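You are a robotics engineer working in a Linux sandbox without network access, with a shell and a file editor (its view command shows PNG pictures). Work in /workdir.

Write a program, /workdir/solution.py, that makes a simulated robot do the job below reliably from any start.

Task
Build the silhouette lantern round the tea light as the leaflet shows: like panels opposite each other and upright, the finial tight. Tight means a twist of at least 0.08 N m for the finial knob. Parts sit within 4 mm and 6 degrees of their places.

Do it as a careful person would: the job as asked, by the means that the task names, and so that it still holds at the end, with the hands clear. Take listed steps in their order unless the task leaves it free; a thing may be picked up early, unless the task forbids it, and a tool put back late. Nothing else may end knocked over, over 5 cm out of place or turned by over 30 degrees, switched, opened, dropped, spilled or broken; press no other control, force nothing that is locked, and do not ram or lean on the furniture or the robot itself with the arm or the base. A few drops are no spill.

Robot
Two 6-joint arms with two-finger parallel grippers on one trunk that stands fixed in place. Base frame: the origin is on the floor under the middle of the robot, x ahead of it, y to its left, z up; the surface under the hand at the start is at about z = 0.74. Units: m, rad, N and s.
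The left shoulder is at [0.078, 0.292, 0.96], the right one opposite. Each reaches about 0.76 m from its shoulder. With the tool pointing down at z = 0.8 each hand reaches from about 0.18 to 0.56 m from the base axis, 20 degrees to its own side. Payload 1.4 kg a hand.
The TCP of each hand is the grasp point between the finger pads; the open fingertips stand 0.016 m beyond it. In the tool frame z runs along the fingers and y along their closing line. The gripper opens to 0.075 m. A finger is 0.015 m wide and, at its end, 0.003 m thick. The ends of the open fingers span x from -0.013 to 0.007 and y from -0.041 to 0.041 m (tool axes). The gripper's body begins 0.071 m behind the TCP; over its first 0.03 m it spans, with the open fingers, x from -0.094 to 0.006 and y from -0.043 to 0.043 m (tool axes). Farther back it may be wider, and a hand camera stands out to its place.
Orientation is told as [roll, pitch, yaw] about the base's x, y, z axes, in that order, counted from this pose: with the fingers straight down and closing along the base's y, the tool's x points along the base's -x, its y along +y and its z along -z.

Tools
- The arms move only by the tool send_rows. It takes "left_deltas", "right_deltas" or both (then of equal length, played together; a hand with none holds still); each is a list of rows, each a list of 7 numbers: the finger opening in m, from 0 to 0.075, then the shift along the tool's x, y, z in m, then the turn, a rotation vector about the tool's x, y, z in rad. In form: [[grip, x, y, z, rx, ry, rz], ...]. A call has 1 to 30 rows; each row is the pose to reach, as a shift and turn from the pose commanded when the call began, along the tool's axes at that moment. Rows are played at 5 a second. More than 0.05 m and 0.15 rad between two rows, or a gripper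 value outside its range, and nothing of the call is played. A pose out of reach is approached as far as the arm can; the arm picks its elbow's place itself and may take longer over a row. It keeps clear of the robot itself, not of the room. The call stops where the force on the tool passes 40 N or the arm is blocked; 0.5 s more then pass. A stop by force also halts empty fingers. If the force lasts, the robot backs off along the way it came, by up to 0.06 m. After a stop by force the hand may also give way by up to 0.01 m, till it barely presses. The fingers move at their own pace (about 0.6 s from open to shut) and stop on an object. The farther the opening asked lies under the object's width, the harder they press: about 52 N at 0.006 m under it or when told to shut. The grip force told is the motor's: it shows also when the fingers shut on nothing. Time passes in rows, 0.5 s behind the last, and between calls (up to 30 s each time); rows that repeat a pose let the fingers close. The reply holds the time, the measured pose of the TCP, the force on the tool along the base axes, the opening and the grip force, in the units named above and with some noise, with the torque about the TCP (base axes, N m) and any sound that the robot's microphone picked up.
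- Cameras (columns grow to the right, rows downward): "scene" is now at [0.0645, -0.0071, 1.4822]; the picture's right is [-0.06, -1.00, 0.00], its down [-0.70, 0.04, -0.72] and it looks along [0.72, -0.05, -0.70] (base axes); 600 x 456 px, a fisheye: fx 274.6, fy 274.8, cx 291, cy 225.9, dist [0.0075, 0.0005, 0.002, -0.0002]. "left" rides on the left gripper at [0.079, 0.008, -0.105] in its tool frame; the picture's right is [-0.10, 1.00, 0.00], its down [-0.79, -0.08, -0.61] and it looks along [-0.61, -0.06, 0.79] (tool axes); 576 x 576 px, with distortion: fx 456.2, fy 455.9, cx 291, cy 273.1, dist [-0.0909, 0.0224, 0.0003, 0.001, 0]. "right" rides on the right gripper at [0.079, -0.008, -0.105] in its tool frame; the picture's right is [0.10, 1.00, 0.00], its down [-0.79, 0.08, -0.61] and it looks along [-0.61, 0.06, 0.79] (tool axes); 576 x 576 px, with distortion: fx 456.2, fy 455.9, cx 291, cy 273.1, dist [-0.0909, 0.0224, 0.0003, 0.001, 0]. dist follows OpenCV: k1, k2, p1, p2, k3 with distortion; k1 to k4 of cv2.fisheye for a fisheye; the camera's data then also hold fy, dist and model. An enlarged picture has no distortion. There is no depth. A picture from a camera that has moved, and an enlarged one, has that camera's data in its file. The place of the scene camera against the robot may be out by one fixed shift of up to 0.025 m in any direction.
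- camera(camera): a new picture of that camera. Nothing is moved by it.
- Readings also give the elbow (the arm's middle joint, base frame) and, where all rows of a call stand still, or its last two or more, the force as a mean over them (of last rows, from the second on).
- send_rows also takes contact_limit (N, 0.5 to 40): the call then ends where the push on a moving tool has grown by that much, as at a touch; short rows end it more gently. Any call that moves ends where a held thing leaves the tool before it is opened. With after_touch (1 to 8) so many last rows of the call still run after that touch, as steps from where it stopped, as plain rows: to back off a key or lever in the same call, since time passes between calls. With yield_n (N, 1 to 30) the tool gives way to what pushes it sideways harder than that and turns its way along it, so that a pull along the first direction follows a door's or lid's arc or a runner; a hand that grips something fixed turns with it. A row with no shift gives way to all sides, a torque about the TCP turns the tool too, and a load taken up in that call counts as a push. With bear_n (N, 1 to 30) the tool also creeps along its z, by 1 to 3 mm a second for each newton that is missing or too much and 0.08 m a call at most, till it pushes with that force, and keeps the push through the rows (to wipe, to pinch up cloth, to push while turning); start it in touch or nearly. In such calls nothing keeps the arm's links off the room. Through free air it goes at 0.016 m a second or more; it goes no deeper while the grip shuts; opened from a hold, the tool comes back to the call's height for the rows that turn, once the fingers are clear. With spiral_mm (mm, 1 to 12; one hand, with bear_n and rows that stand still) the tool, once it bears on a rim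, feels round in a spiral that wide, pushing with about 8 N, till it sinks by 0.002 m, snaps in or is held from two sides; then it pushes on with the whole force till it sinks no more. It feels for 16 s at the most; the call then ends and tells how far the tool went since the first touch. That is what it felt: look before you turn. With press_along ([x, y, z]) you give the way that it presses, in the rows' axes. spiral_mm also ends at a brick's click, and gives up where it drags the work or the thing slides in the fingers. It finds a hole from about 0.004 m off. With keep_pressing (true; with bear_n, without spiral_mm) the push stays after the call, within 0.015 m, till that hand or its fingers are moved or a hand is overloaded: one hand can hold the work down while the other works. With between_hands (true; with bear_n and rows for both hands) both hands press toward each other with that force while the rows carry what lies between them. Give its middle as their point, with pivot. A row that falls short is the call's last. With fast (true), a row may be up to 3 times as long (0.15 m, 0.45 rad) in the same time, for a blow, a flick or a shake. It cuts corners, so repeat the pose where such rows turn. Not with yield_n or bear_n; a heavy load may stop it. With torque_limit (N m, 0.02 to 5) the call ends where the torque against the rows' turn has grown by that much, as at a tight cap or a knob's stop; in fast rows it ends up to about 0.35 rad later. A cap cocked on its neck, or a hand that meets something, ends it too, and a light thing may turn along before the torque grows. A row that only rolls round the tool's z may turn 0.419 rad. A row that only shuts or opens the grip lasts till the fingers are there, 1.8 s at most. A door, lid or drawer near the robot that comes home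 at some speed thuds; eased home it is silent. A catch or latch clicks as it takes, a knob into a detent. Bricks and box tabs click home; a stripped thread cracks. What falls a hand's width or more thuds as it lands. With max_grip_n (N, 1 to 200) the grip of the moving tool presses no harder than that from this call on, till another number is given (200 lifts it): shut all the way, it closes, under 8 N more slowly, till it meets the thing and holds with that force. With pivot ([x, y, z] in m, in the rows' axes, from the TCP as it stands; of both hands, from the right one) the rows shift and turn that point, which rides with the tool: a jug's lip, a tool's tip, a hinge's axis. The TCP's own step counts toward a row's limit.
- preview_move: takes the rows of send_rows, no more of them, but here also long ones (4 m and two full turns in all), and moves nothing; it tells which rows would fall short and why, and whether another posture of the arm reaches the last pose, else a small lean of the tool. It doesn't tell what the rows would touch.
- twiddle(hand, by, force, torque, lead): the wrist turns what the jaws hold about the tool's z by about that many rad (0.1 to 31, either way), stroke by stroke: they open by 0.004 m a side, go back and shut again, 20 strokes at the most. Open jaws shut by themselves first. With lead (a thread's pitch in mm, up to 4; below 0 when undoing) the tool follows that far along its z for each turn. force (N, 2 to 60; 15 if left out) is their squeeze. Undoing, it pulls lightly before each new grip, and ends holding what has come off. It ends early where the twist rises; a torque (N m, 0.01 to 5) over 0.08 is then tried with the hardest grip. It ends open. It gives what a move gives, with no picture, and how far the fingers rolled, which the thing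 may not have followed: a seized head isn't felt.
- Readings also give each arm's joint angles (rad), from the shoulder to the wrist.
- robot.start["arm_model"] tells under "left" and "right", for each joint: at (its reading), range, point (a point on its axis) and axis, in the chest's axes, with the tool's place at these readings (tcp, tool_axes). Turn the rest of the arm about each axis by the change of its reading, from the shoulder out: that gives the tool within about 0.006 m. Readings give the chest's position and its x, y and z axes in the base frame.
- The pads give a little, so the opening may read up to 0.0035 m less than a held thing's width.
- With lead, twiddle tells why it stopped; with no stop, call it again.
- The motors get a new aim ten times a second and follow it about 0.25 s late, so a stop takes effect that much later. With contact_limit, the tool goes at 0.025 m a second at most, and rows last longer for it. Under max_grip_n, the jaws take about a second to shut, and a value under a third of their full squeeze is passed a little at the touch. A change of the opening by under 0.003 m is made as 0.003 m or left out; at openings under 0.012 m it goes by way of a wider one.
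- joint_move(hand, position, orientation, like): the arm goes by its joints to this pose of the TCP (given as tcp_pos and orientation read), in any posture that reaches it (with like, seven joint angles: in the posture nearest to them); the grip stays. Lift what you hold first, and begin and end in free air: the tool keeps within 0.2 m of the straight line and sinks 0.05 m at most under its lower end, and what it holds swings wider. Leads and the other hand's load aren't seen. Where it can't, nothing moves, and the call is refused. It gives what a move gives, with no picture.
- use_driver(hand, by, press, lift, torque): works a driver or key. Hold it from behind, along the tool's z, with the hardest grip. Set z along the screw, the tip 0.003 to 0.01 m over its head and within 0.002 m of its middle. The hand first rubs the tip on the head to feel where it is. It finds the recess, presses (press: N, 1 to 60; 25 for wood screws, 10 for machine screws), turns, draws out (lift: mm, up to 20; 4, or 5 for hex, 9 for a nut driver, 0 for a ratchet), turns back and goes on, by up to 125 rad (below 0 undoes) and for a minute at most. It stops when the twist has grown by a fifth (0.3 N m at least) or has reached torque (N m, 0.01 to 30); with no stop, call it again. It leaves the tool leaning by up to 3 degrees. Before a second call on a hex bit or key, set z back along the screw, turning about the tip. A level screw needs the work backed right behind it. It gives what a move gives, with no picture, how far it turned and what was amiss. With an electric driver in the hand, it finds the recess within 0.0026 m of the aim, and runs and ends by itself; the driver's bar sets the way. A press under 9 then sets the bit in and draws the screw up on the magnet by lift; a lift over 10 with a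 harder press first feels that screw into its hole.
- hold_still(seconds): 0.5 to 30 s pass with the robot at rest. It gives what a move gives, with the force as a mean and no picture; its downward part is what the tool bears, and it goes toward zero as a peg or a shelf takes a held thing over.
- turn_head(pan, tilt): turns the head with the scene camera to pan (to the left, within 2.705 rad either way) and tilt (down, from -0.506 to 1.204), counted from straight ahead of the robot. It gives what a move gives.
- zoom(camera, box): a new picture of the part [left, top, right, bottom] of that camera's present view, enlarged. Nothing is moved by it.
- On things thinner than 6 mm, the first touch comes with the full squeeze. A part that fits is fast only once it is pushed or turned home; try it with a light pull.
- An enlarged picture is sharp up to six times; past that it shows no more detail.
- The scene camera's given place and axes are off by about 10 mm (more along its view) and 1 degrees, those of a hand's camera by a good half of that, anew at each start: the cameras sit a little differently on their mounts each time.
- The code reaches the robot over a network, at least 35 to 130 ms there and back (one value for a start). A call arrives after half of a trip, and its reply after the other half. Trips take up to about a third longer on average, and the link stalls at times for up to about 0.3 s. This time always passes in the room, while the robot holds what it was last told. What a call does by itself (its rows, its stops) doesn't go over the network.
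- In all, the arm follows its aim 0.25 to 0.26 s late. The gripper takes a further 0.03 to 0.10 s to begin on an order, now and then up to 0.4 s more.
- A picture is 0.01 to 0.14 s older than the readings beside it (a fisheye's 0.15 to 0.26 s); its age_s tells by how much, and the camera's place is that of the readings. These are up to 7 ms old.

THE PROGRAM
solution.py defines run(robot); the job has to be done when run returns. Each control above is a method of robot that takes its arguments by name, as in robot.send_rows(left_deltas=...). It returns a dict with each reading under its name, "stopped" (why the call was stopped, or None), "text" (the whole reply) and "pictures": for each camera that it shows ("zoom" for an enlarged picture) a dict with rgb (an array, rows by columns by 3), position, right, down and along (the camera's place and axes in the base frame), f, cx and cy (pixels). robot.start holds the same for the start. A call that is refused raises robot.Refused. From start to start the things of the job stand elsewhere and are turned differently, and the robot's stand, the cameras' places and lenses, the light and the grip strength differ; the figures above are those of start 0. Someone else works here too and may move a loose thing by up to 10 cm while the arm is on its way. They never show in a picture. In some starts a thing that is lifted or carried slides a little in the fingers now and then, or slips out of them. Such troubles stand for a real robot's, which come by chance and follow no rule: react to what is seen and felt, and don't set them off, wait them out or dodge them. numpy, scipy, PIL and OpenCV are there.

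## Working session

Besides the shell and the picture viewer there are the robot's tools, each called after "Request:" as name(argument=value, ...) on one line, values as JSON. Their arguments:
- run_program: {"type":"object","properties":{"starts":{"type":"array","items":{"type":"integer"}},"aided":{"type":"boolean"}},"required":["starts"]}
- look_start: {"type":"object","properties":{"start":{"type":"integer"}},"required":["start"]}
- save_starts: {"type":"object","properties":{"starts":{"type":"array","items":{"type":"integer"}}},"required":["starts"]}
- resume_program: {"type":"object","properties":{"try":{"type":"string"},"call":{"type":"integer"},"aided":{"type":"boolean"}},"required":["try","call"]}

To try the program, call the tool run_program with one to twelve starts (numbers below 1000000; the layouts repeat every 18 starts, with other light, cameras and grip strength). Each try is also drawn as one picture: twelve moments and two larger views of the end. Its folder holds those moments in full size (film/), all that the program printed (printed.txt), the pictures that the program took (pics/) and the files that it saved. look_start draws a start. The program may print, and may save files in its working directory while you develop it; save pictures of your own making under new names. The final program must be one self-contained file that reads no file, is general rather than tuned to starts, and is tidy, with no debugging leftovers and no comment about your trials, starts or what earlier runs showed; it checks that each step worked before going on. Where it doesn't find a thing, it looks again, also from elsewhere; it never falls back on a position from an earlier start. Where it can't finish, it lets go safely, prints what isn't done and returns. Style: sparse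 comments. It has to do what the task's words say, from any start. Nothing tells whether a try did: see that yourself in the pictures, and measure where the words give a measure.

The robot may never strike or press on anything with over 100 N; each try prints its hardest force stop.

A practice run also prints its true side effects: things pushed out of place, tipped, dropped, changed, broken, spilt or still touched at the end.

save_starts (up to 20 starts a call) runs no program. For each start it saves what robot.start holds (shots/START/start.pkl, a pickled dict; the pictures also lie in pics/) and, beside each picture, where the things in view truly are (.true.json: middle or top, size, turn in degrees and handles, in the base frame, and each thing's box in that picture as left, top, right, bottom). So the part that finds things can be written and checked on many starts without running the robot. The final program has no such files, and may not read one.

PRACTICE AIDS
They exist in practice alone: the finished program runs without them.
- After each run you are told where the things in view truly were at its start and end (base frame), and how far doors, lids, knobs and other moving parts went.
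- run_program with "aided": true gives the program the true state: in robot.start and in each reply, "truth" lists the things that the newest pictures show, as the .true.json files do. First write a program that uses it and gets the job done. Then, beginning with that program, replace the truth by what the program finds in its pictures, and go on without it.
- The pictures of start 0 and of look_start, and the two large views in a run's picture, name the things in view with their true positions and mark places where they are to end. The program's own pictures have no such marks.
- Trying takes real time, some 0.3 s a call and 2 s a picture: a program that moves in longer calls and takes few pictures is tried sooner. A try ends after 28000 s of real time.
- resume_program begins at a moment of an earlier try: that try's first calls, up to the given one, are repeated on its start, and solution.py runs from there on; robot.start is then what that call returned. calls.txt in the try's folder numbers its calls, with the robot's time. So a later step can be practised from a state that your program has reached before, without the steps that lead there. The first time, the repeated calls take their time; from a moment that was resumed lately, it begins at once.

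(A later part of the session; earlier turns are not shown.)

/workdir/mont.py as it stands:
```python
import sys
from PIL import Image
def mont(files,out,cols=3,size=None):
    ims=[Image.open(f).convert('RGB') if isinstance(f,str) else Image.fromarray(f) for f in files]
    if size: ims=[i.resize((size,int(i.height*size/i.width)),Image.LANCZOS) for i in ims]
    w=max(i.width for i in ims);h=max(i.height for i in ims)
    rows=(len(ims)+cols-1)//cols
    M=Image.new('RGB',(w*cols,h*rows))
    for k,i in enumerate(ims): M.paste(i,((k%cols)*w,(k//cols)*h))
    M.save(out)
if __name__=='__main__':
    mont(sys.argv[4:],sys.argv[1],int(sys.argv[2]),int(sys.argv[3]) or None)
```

```bash
cd /workdir; d=$(ls -d runs/* | tail -1); cat $d/printed.txt; cat $d/calls.txt; ls $d/pics | grep png | tr '\n' ' '
```

```text
left [0.33, 0.03, 0.9] [0, 0, 0] -> [0.3265, 0.0362, 0.9039] [-0.002, 0.01, -0.007] [-3.9, 3.5, -1.2] [0.702, 0.56, 0.0, 1.41, 1.178, 1.564, 0.695] None [] 1.5142042636871338
time: 2.4
left_tcp_pos: [0.3265, 0.0362, 0.9039]
left_orientation: [-0.002, 0.01, -0.007]
left_wrist_force: [-3.9, 3.5, -1.2]
left_mean force: [-3.84, 4.05, -1.5]
left_moment: [-0.02, 0.07, -0.05]
left_gripper_width: 0.075
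left_grasp_force: 0.0
left_joint angles: [0.702, 0.56, 0.0, 1.41, 1.178, 1.564, 0.695]
left_elbow: [0.1821, 0.197, 1.184]
right_tcp_pos: [0.2934, -0.4127, 0.9676]
right_orientation: [-0.003, 0.019, -0.011]
right_wrist_force: [-0.3, 0.7, -0.2]
right_mean force: [0.32, -0.02, 0.01]
right_moment: [0.04, -0.03, -0.01]
right_gripper_width: 0.075
right_grasp_force: 0.1
right_joint angles: [-0.382, 0.12, 0.0, 1.749, 1.288, 1.58, -0.372]
right_elbow: [0.1081, -0.3192, 1.2221]
left joints allow a turn about the tool's z of: [2.793, -1.222]
chest position: [-0.0002, 0.0001, 0.9601]
chest axes: [[1.0, 0.0, 0.0], [0.0, 1.0, 0.0], [0.0, 0.0, 1.0]]
head pan, tilt: [-0.065, 0.771]
dict_keys(['stopped', 'text', 'time', 'left_tcp_pos', 'left_orientation', 'left_wrist_force', 'left_mean force', 'left_moment', 'left_gripper_width', 'left_grasp_force', 'left_joint angles', 'left_elbow', 'right_tcp_pos', 'right_orientation', 'right_wrist_force', 'right_mean force', 'right_moment', 'right_gripper_width', 'right_grasp_force', 'right_joint angles', 'right_elbow', "left joints allow a turn about the tool's z of", 'chest position', 'chest axes', 'head pan, tilt', 'pictures'])
taken dict_keys(['stopped', 'text', 'taken', 'pictures'])
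left [0.4, 0.03, 0.86] [0, 0, 0] -> [0.3959, 0.0292, 0.8641] [-0.009, -0.002, 0.014] [-6.4, 3.4, -1.5] [0.616, 0.831, 0.0, 1.115, 1.19, 1.566, 0.63] None [] 1.1511101722717285
left [0.4, 0.03, 0.93] [0, 0, 0] -> [0.3976, 0.0283, 0.9315] [-0.009, -0.002, 0.012] [-5.5, 3.8, -2.3] [0.616, 0.843, 0.0, 0.826, 1.468, 1.566, 0.628] None [] 1.0296099185943604
left [0.427, 0.207, 0.93] [0, 0, 0] -> [0.4255, 0.2048, 0.9218] [0.007, 0.029, 0.017] [7.1, -1.7, 0.6] [0.227, 0.63, 0.0, 1.232, 1.311, 1.571, 0.244] None [] 1.8529224395751953
left [0.427, 0.207, 0.89] [0, 0, 0] -> [0.4256, 0.205, 0.8886] [0.002, 0.011, 0.014] [3.0, -1.5, 0.7] [0.227, 0.627, 0.0, 1.367, 1.159, 1.571, 0.241] None [] 0.7945151329040527
left [0.48, 0.207, 0.9] [0, 0, 0] -> [0.4778, 0.2034, 0.9047] [-0.004, -0.016, 0.01] [-8.5, 1.6, -1.6] [0.206, 0.834, 0.0, 0.944, 1.347, 1.571, 0.216] None [] 0.8758647441864014
left [0.427, 0.207, 0.93] [0, 0, 0] -> [0.4266, 0.211, 0.9256] [0.003, 0.024, 0.005] [5.6, -1.0, 1.4] [0.213, 0.621, 0.0, 1.229, 1.316, 1.569, 0.216] None [] 1.0238189697265625
left [0.3, 0.4, 0.95] [0, 0, 0] -> [0.3032, 0.3994, 0.9477] [0.006, 0.012, 0.012] [4.2, 1.1, 1.1] [-0.33, 0.138, 0.0, 1.808, 1.206, 1.58, -0.318] None [] 1.6017203330993652
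right [0.3, -0.175, 0.9] [0, 0, 0] -> [0.2932, -0.1784, 0.9] [-0.005, 0.021, 0.009] [-2.3, -1.7, -0.7] [0.412, 0.185, 0.0, 1.95, 1.028, 1.567, 0.403] None [] 1.5030181407928467
right [0.365, -0.12, 0.88] [0, 0, 0] -> [0.365, -0.122, 0.8821] [0.012, -0.012, 0.003] [-4.8, -4.3, -1.0] [0.469, 0.494, 0.0, 1.595, 1.035, 1.566, 0.468] None [] 1.054023265838623
right [0.365, -0.12, 0.88] [0, 0, 1.5707963267948966] -> [0.3639, -0.1236, 0.8734] [0.029, 0.016, 1.547] [4.4, 2.7, -0.3] [0.625, 0.492, 0.0, 1.639, 1.042, 1.566, -0.922] None [] 2.0520858764648438
every row is in reach
right hand would fall short: row 1 (row 1: the arm would meet the robot's body; short by 0.064 m and 0.0 rad; no clear posture reaches the last pose from here; it does with the tool turned by [0.524, 0.0, 0.0] rad about the base axes)
1 2.4 s send_rows
2 2.4 s camera
3 2.5 s zoom
4 4.0 s send_rows
5 4.1 s camera
6 4.1 s zoom
7 5.7 s send_rows
8 7.8 s send_rows
9 7.9 s camera
10 9.2 s send_rows
11 9.4 s camera
12 9.4 s zoom
13 10.8 s send_rows
14 10.8 s camera
15 10.9 s zoom
16 12.4 s send_rows
17 12.5 s camera
18 15.0 s send_rows
19 15.1 s camera
20 17.8 s send_rows
21 17.9 s camera
22 19.4 s send_rows
23 19.5 s camera
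24 23.2 s send_rows
25 23.3 s camera
26 23.3 s camera
27 23.4 s preview_move
28 23.4 s preview_move
000_left.png 000_right.png 000_scene.png 002_left.png 003_zoom.png 005_left.png 006_zoom.png 010_left.png 012_left.png 013_zoom.png 016_left.png 017_zoom.png 019_left.png 021_left.png 024_right.png 026_right.png 029_right.png 030_scene.png 
```

```bash
cd /workdir; d=runs/003_start0/pics; python3 mont.py /tmp/a.png 3 600 $d/002_left.png $d/003_zoom.png $d/005_left.png $d/006_zoom.png $d/010_left.png $d/012_left.png $d/013_zoom.png $d/016_left.png $d/017_zoom.png;  python3 mont.py /tmp/b.png 3 600 $d/019_left.png $d/021_left.png $d/024_right.png $d/026_right.png $d/029_right.png $d/030_scene.png; cat $d/003_zoom.json $d/002_left.json
```

```text
{"position": [0.248, 0.0453, 1.01], "right": [0.1047, 0.9945, -0.0026], "down": [0.7922, -0.0818, 0.6048], "along": [0.6013, -0.0654, -0.7963], "f": 840.1, "cx": 290.6, "cy": 525.5, "age_s": 0.112}{"position": [0.248, 0.0454, 1.0099], "right": [0.1052, 0.9944, -0.0025], "down": [0.7922, -0.0823, 0.6046], "along": [0.6011, -0.0656, -0.7965], "f": 456.2, "cx": 291.0, "cy": 273.1, "fy": 455.9, "dist": [-0.0909, 0.0224, 0.0003, 0.001, 0], "model": "radial", "age_s": 0.096}
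```

View /tmp/a.png

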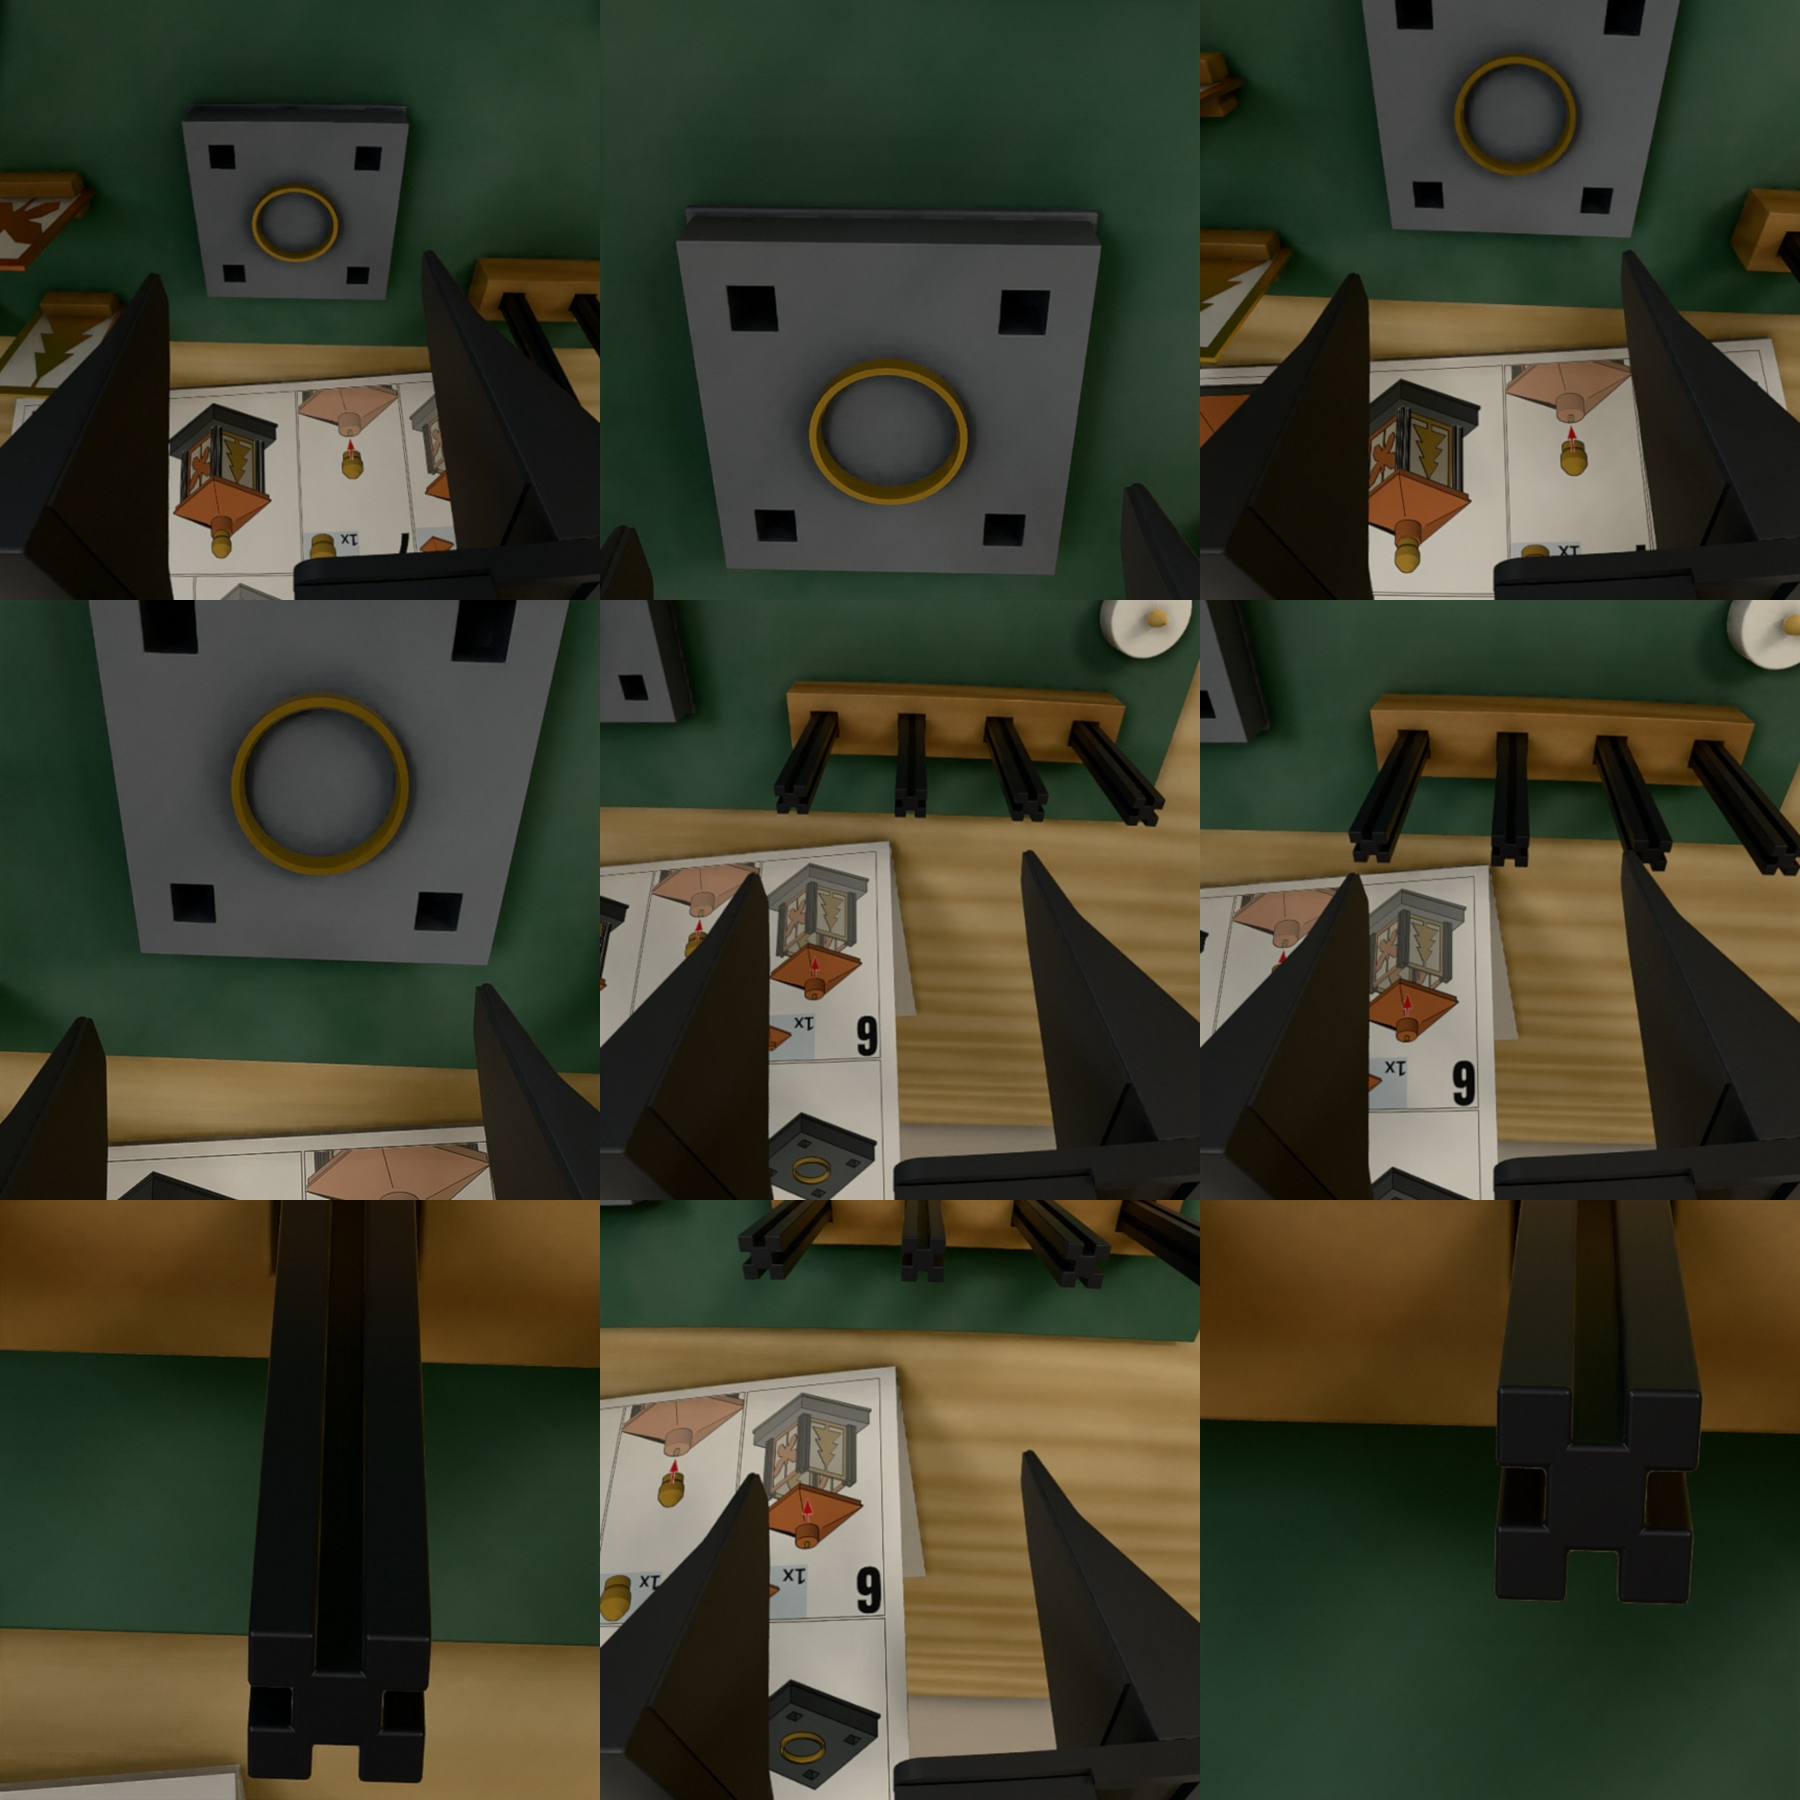

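View /tmp/b.png

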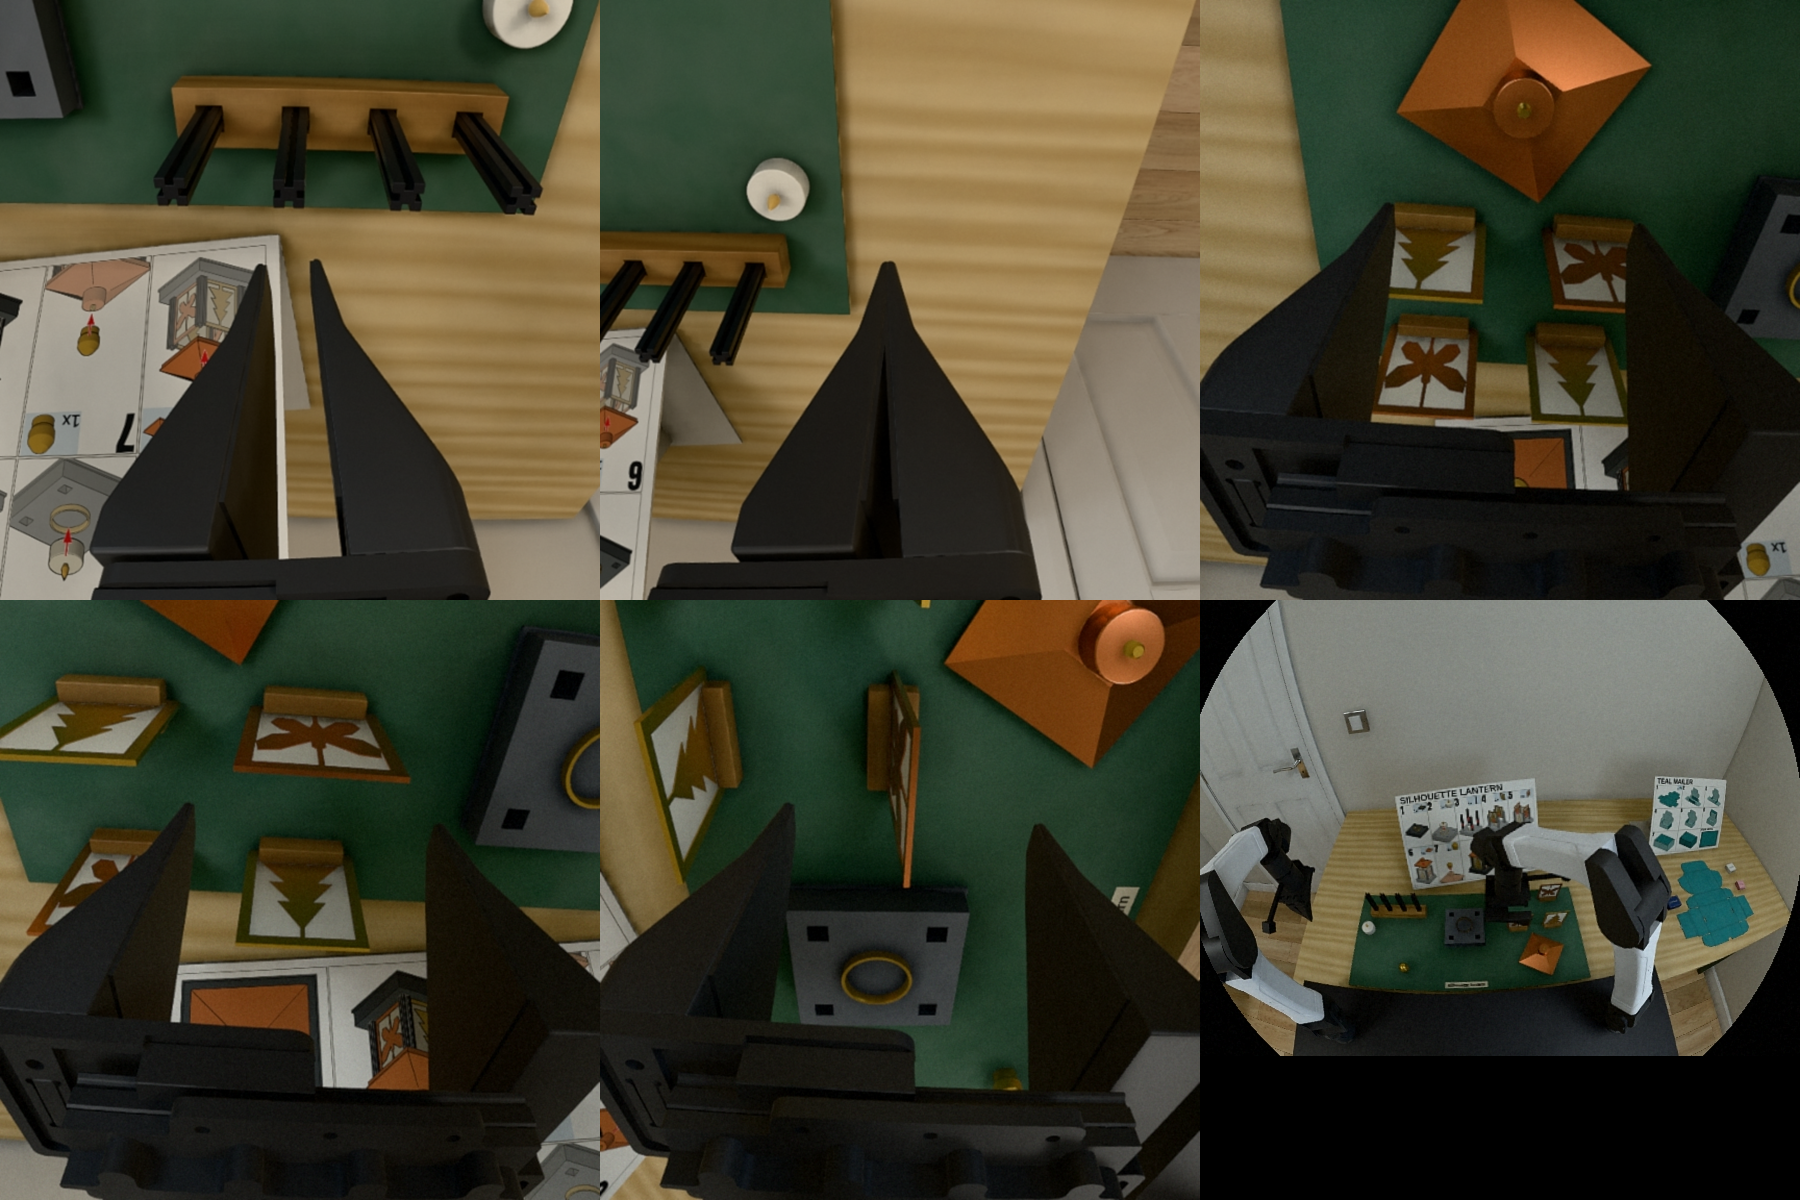

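```bash
cd /workdir; cat > /tmp/l.py <<'E'
import pickle,json,numpy as np,cv2
from mont import mont
from scipy.spatial.transform import Rotation as Ro
R0=np.diag([-1.,1,-1])
def rot(o): return Ro.from_euler('xyz',o).as_matrix()@R0
ims=[]
for s in range(18):
    d=pickle.load(open(f'shots/{s}/start.pkl','rb'))
    for h in('left','right'):
        p=d['pictures'][h]; R=rot(d[h+'_orientation']); t=np.array(d[h+'_tcp_pos'])
        Rc=np.array([p['right'],p['down'],p['along']])
        if s<6: print(s,h,(R.T@(p['position']-t)).round(4),(Rc@R).round(3).tolist(),p['f'],p['cx'],p['cy'],p['dist'])
        im=p['rgb'].copy()
        K=np.array([[p['f'],0,p['cx']],[0,p['fy'],p['cy']],[0,0,1]])
        P=np.array([[x,y,0.016] for x in(-.007,.007) for y in(-.0375,.0375)]+[[0,0,0]])
        X=(t+P@R.T-p['position'])@Rc.T
        uv=cv2.projectPoints(X,np.zeros(3),np.zeros(3),K,np.array(p['dist'],float))[0][:,0]
        for u in uv: cv2.circle(im,tuple(int(a) for a in u),4,(255,0,0),-1)
        ims.append(im)
mont(ims[:24],'/tmp/a.png',6,300)
E
PYTHONPATH=. python3 /tmp/l.py
```

```text
Traceback (most recent call last):
  File "/tmp/l.py", line 1, in <module>
    import pickle,json,numpy as np,cv2
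ModuleNotFoundError: No module named 'cv2'
```

View /tmp/a.png

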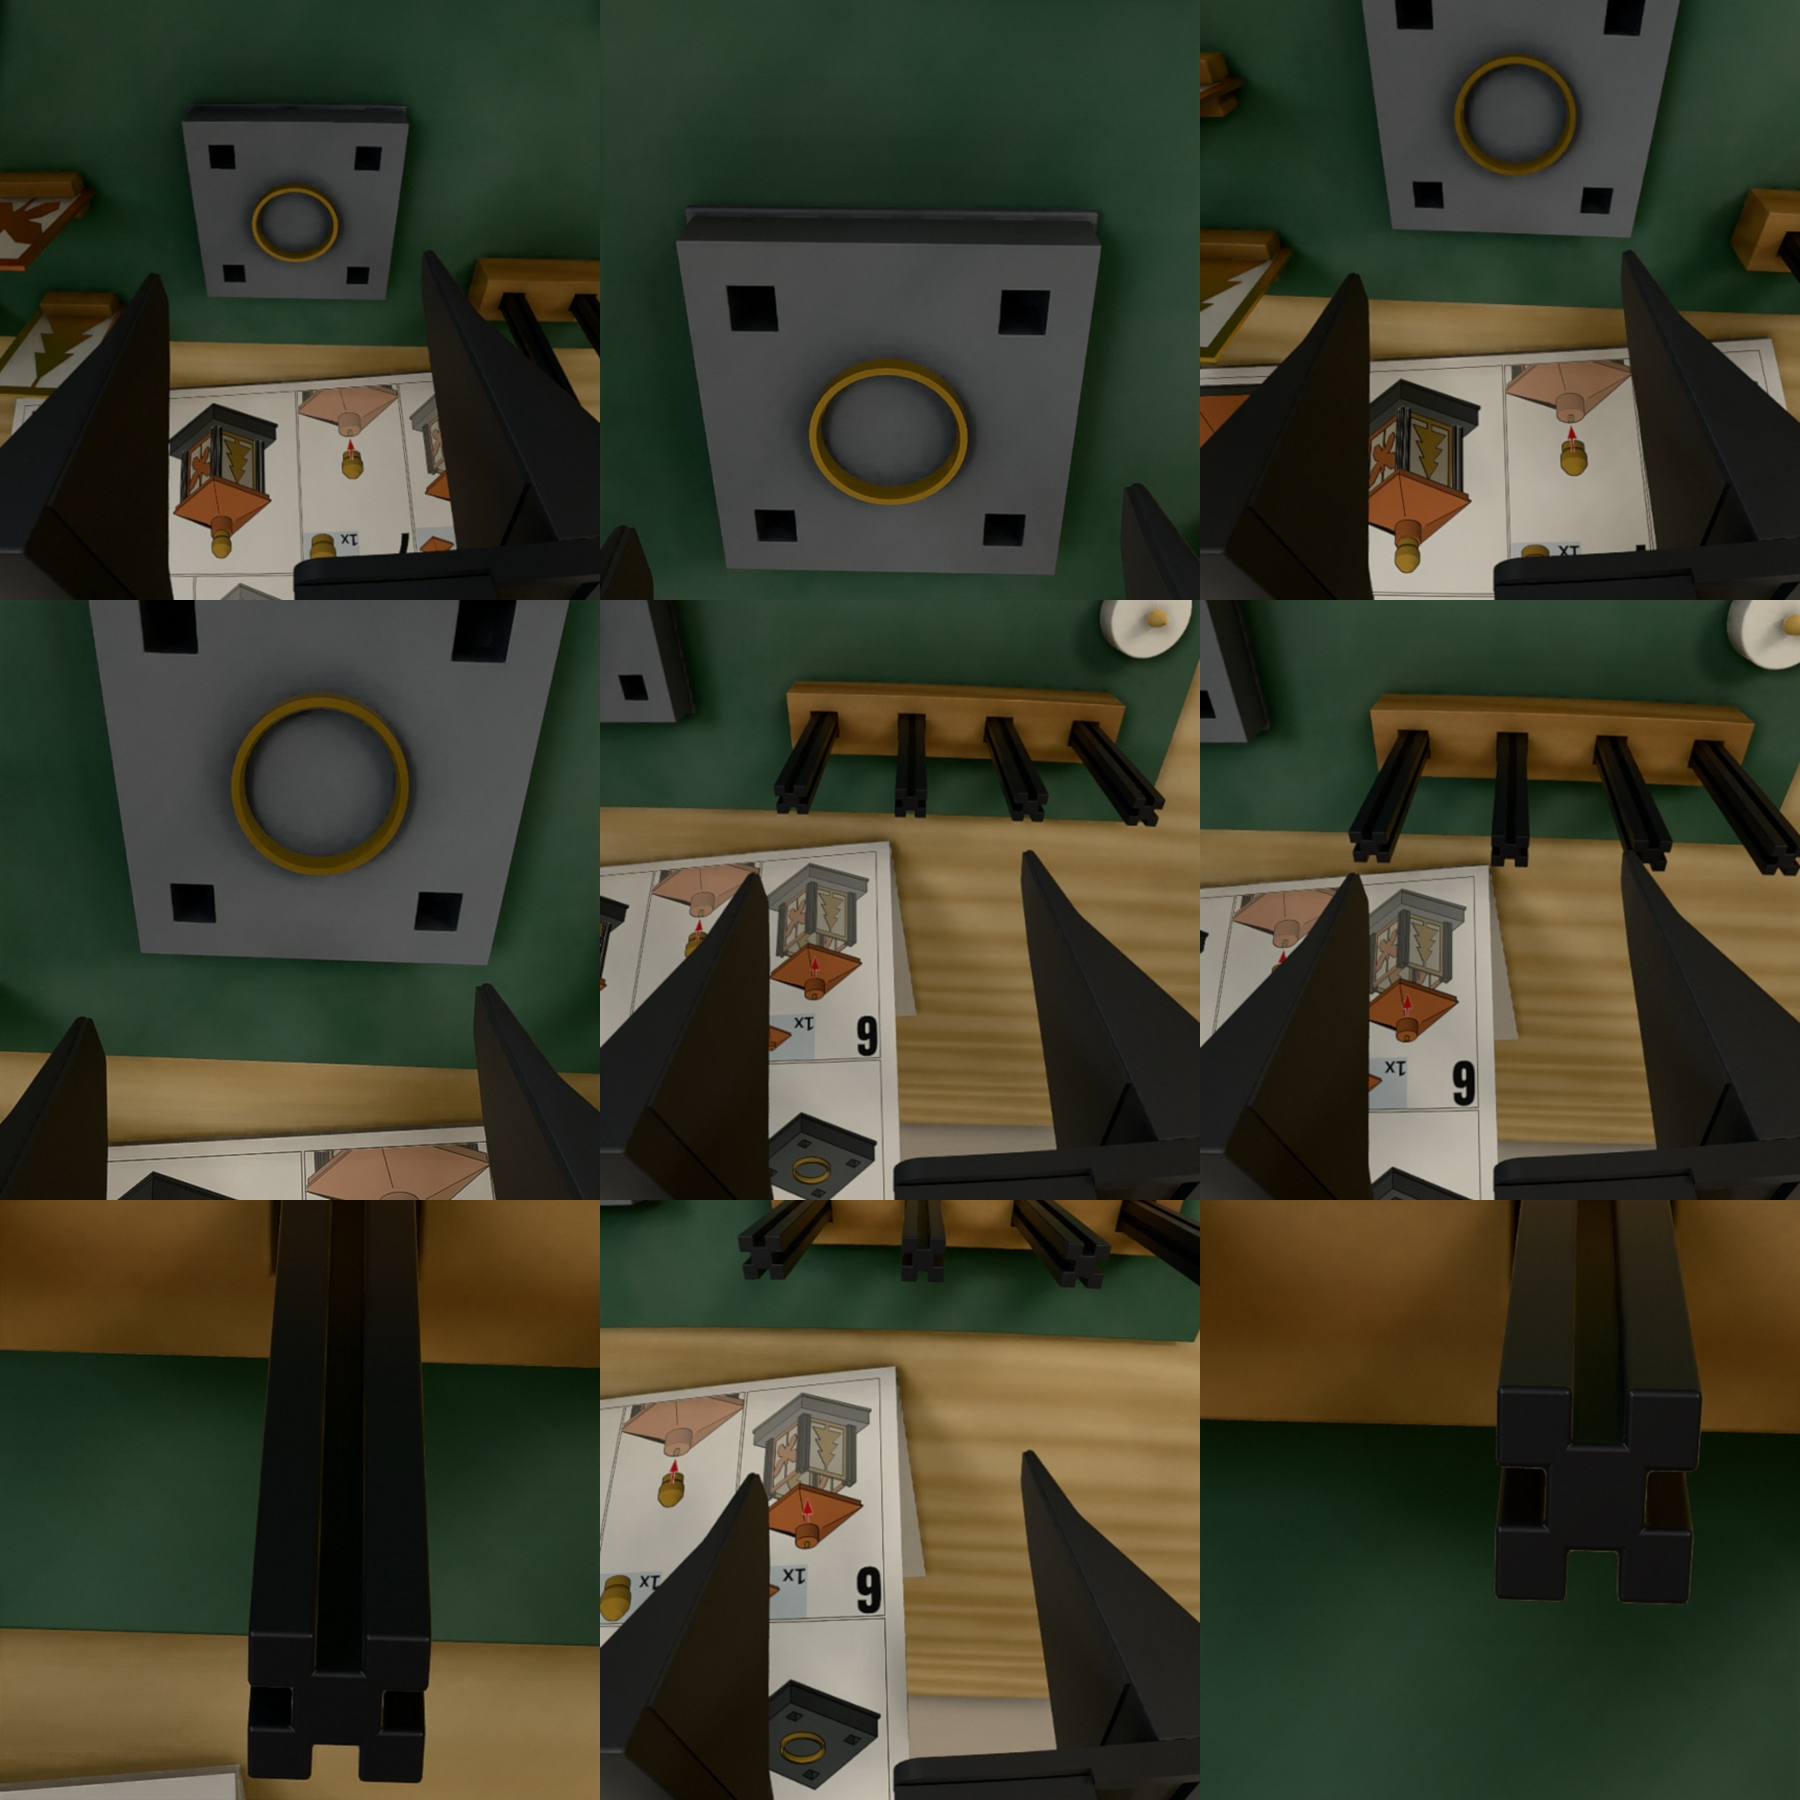

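View /tmp/c.png

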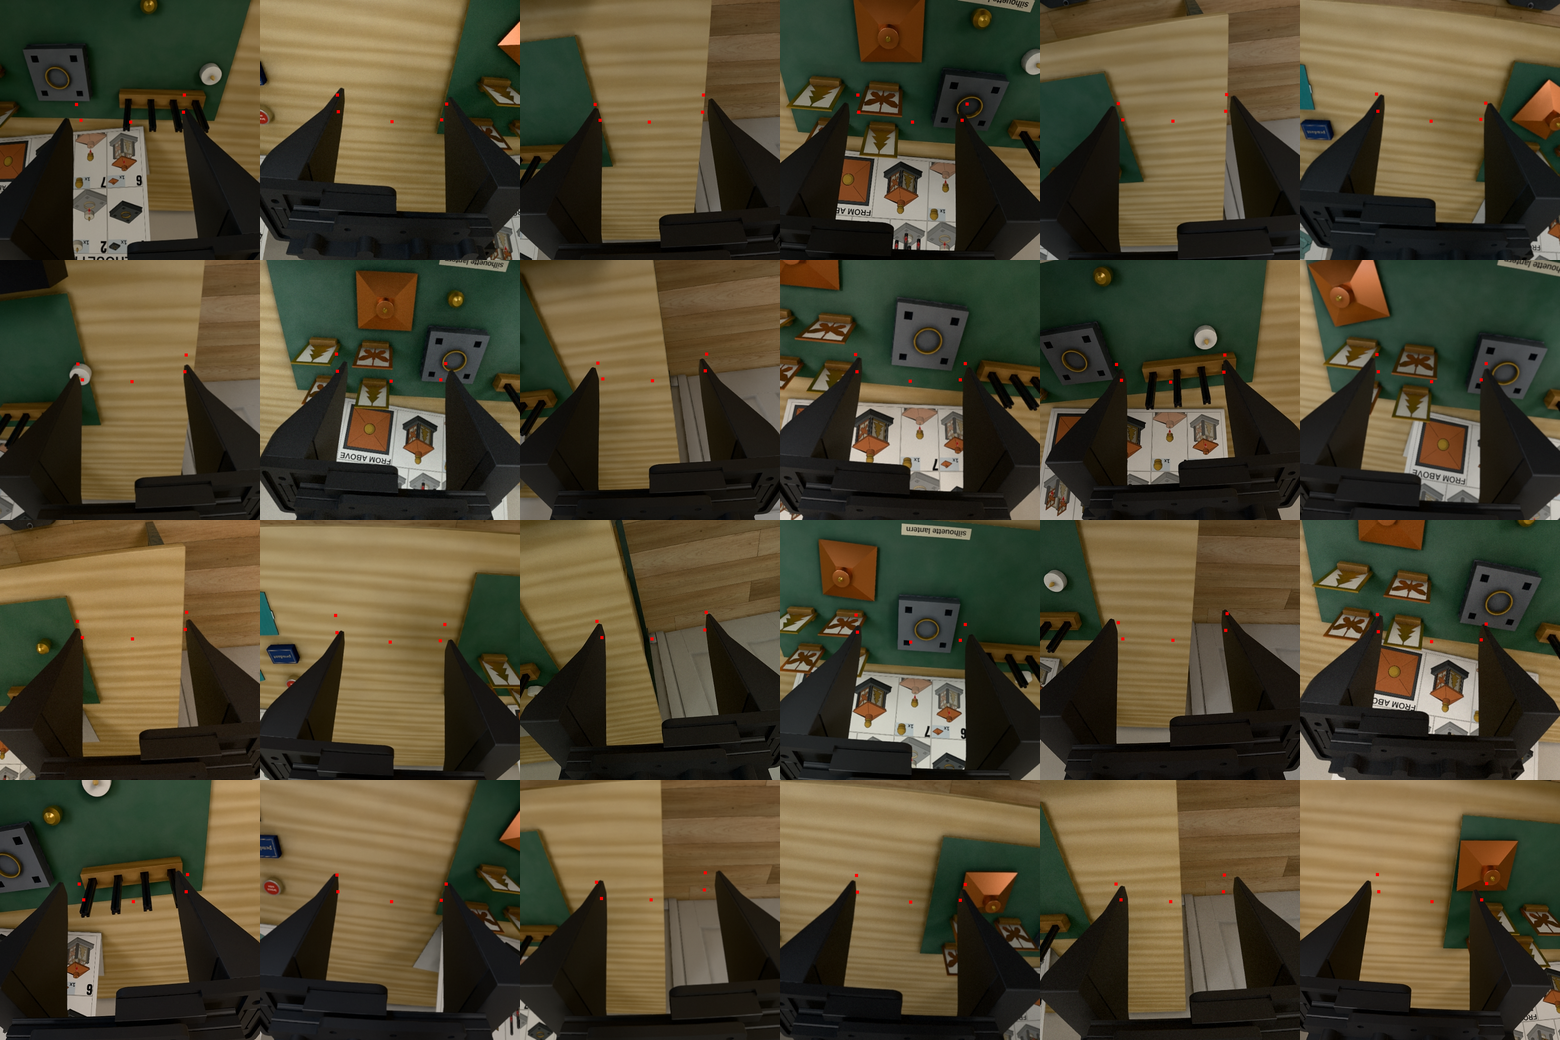

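```bash
cd /workdir; cat > solution.py <<'E'
import numpy as np, time, pickle
from scipy.spatial.transform import Rotation as Ro
R0=np.diag([-1.,1,-1])
def rot(o): return Ro.from_euler('xyz',o).as_matrix()@R0
def run(robot):
    cmd={h:[np.array(robot.start[h+'_tcp_pos']),rot(robot.start[h+'_orientation'])] for h in('left','right')}
    log=[('start',robot.start)]
    B=np.array([t for t in robot.start['truth'] if t['name']=='lantern base'][0]['centre'])
    def go(h,p,o,g=0.075,tag='go',**k):
        p0,Ra=cmd[h]; Rb=rot(o)
        d=Ra.T@(np.array(p)-p0); w=Ro.from_matrix(Ra.T@Rb).as_rotvec()
        n=int(max(np.linalg.norm(d)/0.03,np.linalg.norm(w)/0.12))+1
        rows=[[g,*(d*i/n),*(w*i/n)] for i in list(range(1,n+1))+[n,n]]
        r=getattr(robot,'send_rows')(**{h+'_deltas':rows},**k)
        cmd[h]=[np.array(p),Rb]
        r.pop('truth',0)
        log.append((tag,h,np.array(p),Rb,r))
        return r
    def pic(h,box=None):
        r=robot.zoom(camera=h,box=box)['pictures']['zoom'] if box else robot.camera(camera=h)['pictures'][h]
        log.append(('pic',h,box,r))
    rng=np.random.default_rng(0)
    go('left',[0.28,0.45,0.97],[0,0,0]);go('right',[0.28,-0.45,0.97],[0,0,0])
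    for h,s in(('left',1),('right',-1)):
        for g in(0.075,0.04,0.0):
            go(h,[0.28,0.45*s,0.97],[0,0,0],g=g);go(h,[0.28,0.45*s,0.97],[0,0,0],g=g,tag='grip');pic(h,[0,0,576,576])
        for yaw in (0,-0.7*s,-1.57*s,0.7*s):
            for i in range(4):
                o=[rng.uniform(-.15,.15),rng.uniform(-.1,.25),yaw+rng.uniform(-.1,.1)]
                R=rot(o)
                d=rng.uniform(0.14,0.2)
                p=B+[0,0,0.01]-R@np.array([-0.035+rng.uniform(-.01,.01)-0.3*(d-0.14),rng.uniform(-.02,.02),d])
                go(h,p,o);pic(h,[40,0,540,500])
                if i==0: pic(h)
        p=B+[-0.03,0,0.15]
        go(h,p,[0,0,0]);pic(h,[90,0,490,400])
        for ax in range(3):
            for k,dd in enumerate([1.5]*8+[-1.5]*16+[1.5]*8):
                p=p+np.eye(3)[ax]*dd/1000
                go(h,p,[0,0,0],tag='step')
                if h=='left' and k%2: pic(h,[90,0,490,400])
        go(h,[0.28,0.45*s,0.97],[0,0,0])
    pickle.dump(log,open('log.pkl','wb'))
E
```

```text
(no output)
```

Request:
run_program(starts=[0,4], aided=true)

```text
start 0: the program ran to its end; ended at 319 s after 338 calls; force stops 0; side effects: none; picture: runs/004_start0/film.png
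truly, at the start (base frame, m): battery tea light middle [0.37, 0.319, 0.766], turned 70.0 degrees; corner post middle [0.427, 0.297, 0.803], turned -90.0 degrees; corner post middle [0.427, 0.252, 0.803], turned -90.0 degrees; corner post middle [0.427, 0.207, 0.803], turned -90.0 degrees; corner post middle [0.427, 0.162, 0.803], turned -90.0 degrees; fir tree panel middle [0.455, -0.12, 0.792], turned -90.0 degrees; butterfly panel middle [0.455, -0.22, 0.792], turned -90.0 degrees; fir tree panel middle [0.365, -0.22, 0.792], turned -90.0 degrees; butterfly panel middle [0.365, -0.12, 0.792], turned -90.0 degrees; lantern roof middle [0.279, -0.175, 0.776], turned 60.0 degrees; finial knob middle [0.251, 0.195, 0.764], turned 125.0 degrees; lantern base middle [0.372, 0.03, 0.765], turned -90.0 degrees; green job board middle [0.342, 0.03, 0.756], turned -90.0 degrees; pendant box middle [0.372, -0.66, 0.749], turned -86.0 degrees; wax tin middle [0.462, -0.66, 0.748], turned -90.0 degrees; lantern leaflet middle [0.639, 0.001, 0.873], turned -82.0 degrees
truly, at the end (base frame, m): battery tea light middle [0.37, 0.319, 0.766], turned 70.0 degrees; corner post middle [0.427, 0.297, 0.803], turned -90.0 degrees; corner post middle [0.427, 0.252, 0.803], turned -90.0 degrees; corner post middle [0.427, 0.207, 0.803], turned -90.0 degrees; corner post middle [0.427, 0.162, 0.803], turned -90.0 degrees; fir tree panel middle [0.455, -0.12, 0.792], turned -90.0 degrees; butterfly panel middle [0.455, -0.22, 0.792], turned -90.0 degrees; fir tree panel middle [0.365, -0.22, 0.792], turned -90.0 degrees; butterfly panel middle [0.365, -0.12, 0.792], turned -90.0 degrees; lantern roof middle [0.279, -0.175, 0.776], turned 60.0 degrees; finial knob middle [0.251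, 0.195, 0.764], turned 125.0 degrees; pendant box middle [0.372, -0.66, 0.749], turned -86.0 degrees; wax tin middle [0.462, -0.66, 0.748], turned -90.0 degrees

start 4: the program ran to its end; ended at 322 s after 338 calls; force stops 0; side effects: none; picture: runs/004_start4/film.png
truly, at the start (base frame, m): battery tea light middle [0.338, 0.155, 0.766], turned -35.0 degrees; corner post middle [0.427, 0.198, 0.803], turned -90.0 degrees; corner post middle [0.427, 0.153, 0.803], turned -90.0 degrees; corner post middle [0.427, 0.108, 0.803], turned -90.0 degrees; corner post middle [0.427, 0.063, 0.803], turned -90.0 degrees; fir tree panel middle [0.455, -0.22, 0.792], turned -90.0 degrees; butterfly panel middle [0.455, -0.32, 0.792], turned -90.0 degrees; fir tree panel middle [0.365, -0.32, 0.792], turned -90.0 degrees; butterfly panel middle [0.365, -0.22, 0.792], turned -90.0 degrees; lantern roof middle [0.267, -0.26, 0.776], turned -90.0 degrees; finial knob middle [0.284, 0.192, 0.764], turned -103.0 degrees; lantern base middle [0.372, -0.07, 0.765], turned -90.0 degrees; green job board middle [0.342, -0.07, 0.756], turned -90.0 degrees; lantern leaflet middle [0.644, -0.128, 0.873], turned -87.0 degrees
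truly, at the end (base frame, m): battery tea light middle [0.338, 0.155, 0.766], turned -35.0 degrees; corner post middle [0.427, 0.198, 0.803], turned -90.0 degrees; corner post middle [0.427, 0.153, 0.803], turned -90.0 degrees; corner post middle [0.427, 0.108, 0.803], turned -90.0 degrees; corner post middle [0.427, 0.063, 0.803], turned -90.0 degrees; fir tree panel middle [0.455, -0.22, 0.792], turned -90.0 degrees; butterfly panel middle [0.455, -0.32, 0.792], turned -90.0 degrees; fir tree panel middle [0.365, -0.32, 0.792], turned -90.0 degrees; butterfly panel middle [0.365, -0.22, 0.792], turned -90.0 degrees; lantern roof middle [0.267, -0.26, 0.776], turned -90.0 degrees; finial knob middle [0.284, 0.192, 0.764], turned -103.0 degrees; pendant box middle [0.372, -0.76, 0.749], turned -86.0 degrees; wax tin middle [0.462, -0.76, 0.748], turned -90.0 degrees
```

```bash
cd /workdir; ls -la runs/* | grep -v png | tail -22
```

```text
runs/004_start0:
total 97684
drwxr-xr-x 4 agent agent     4096 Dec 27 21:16 .
drwxr-xr-x 6 agent agent     4096 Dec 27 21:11 ..
-rw-r--r-- 1 agent agent     6738 Jan  1  1970 calls.txt
drwxr-xr-x 2 agent agent     4096 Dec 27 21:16 film
-rw-r--r-- 1 agent agent 98956112 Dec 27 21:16 log.pkl
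drwxr-xr-x 2 agent agent    12288 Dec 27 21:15 pics
-rw-r--r-- 1 agent agent        0 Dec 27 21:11 printed.txt
-rw-r--r-- 1 agent agent     2162 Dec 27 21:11 solution.py

runs/004_start4:
total 97756
drwxr-xr-x 4 agent agent     4096 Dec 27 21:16 .
drwxr-xr-x 6 agent agent     4096 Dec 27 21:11 ..
-rw-r--r-- 1 agent agent     6740 Jan  1  1970 calls.txt
drwxr-xr-x 2 agent agent     4096 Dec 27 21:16 film
-rw-r--r-- 1 agent agent 98955465 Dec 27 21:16 log.pkl
drwxr-xr-x 2 agent agent    12288 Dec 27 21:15 pics
-rw-r--r-- 1 agent agent        0 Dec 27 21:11 printed.txt
-rw-r--r-- 1 agent agent     2162 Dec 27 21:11 solution.py
```

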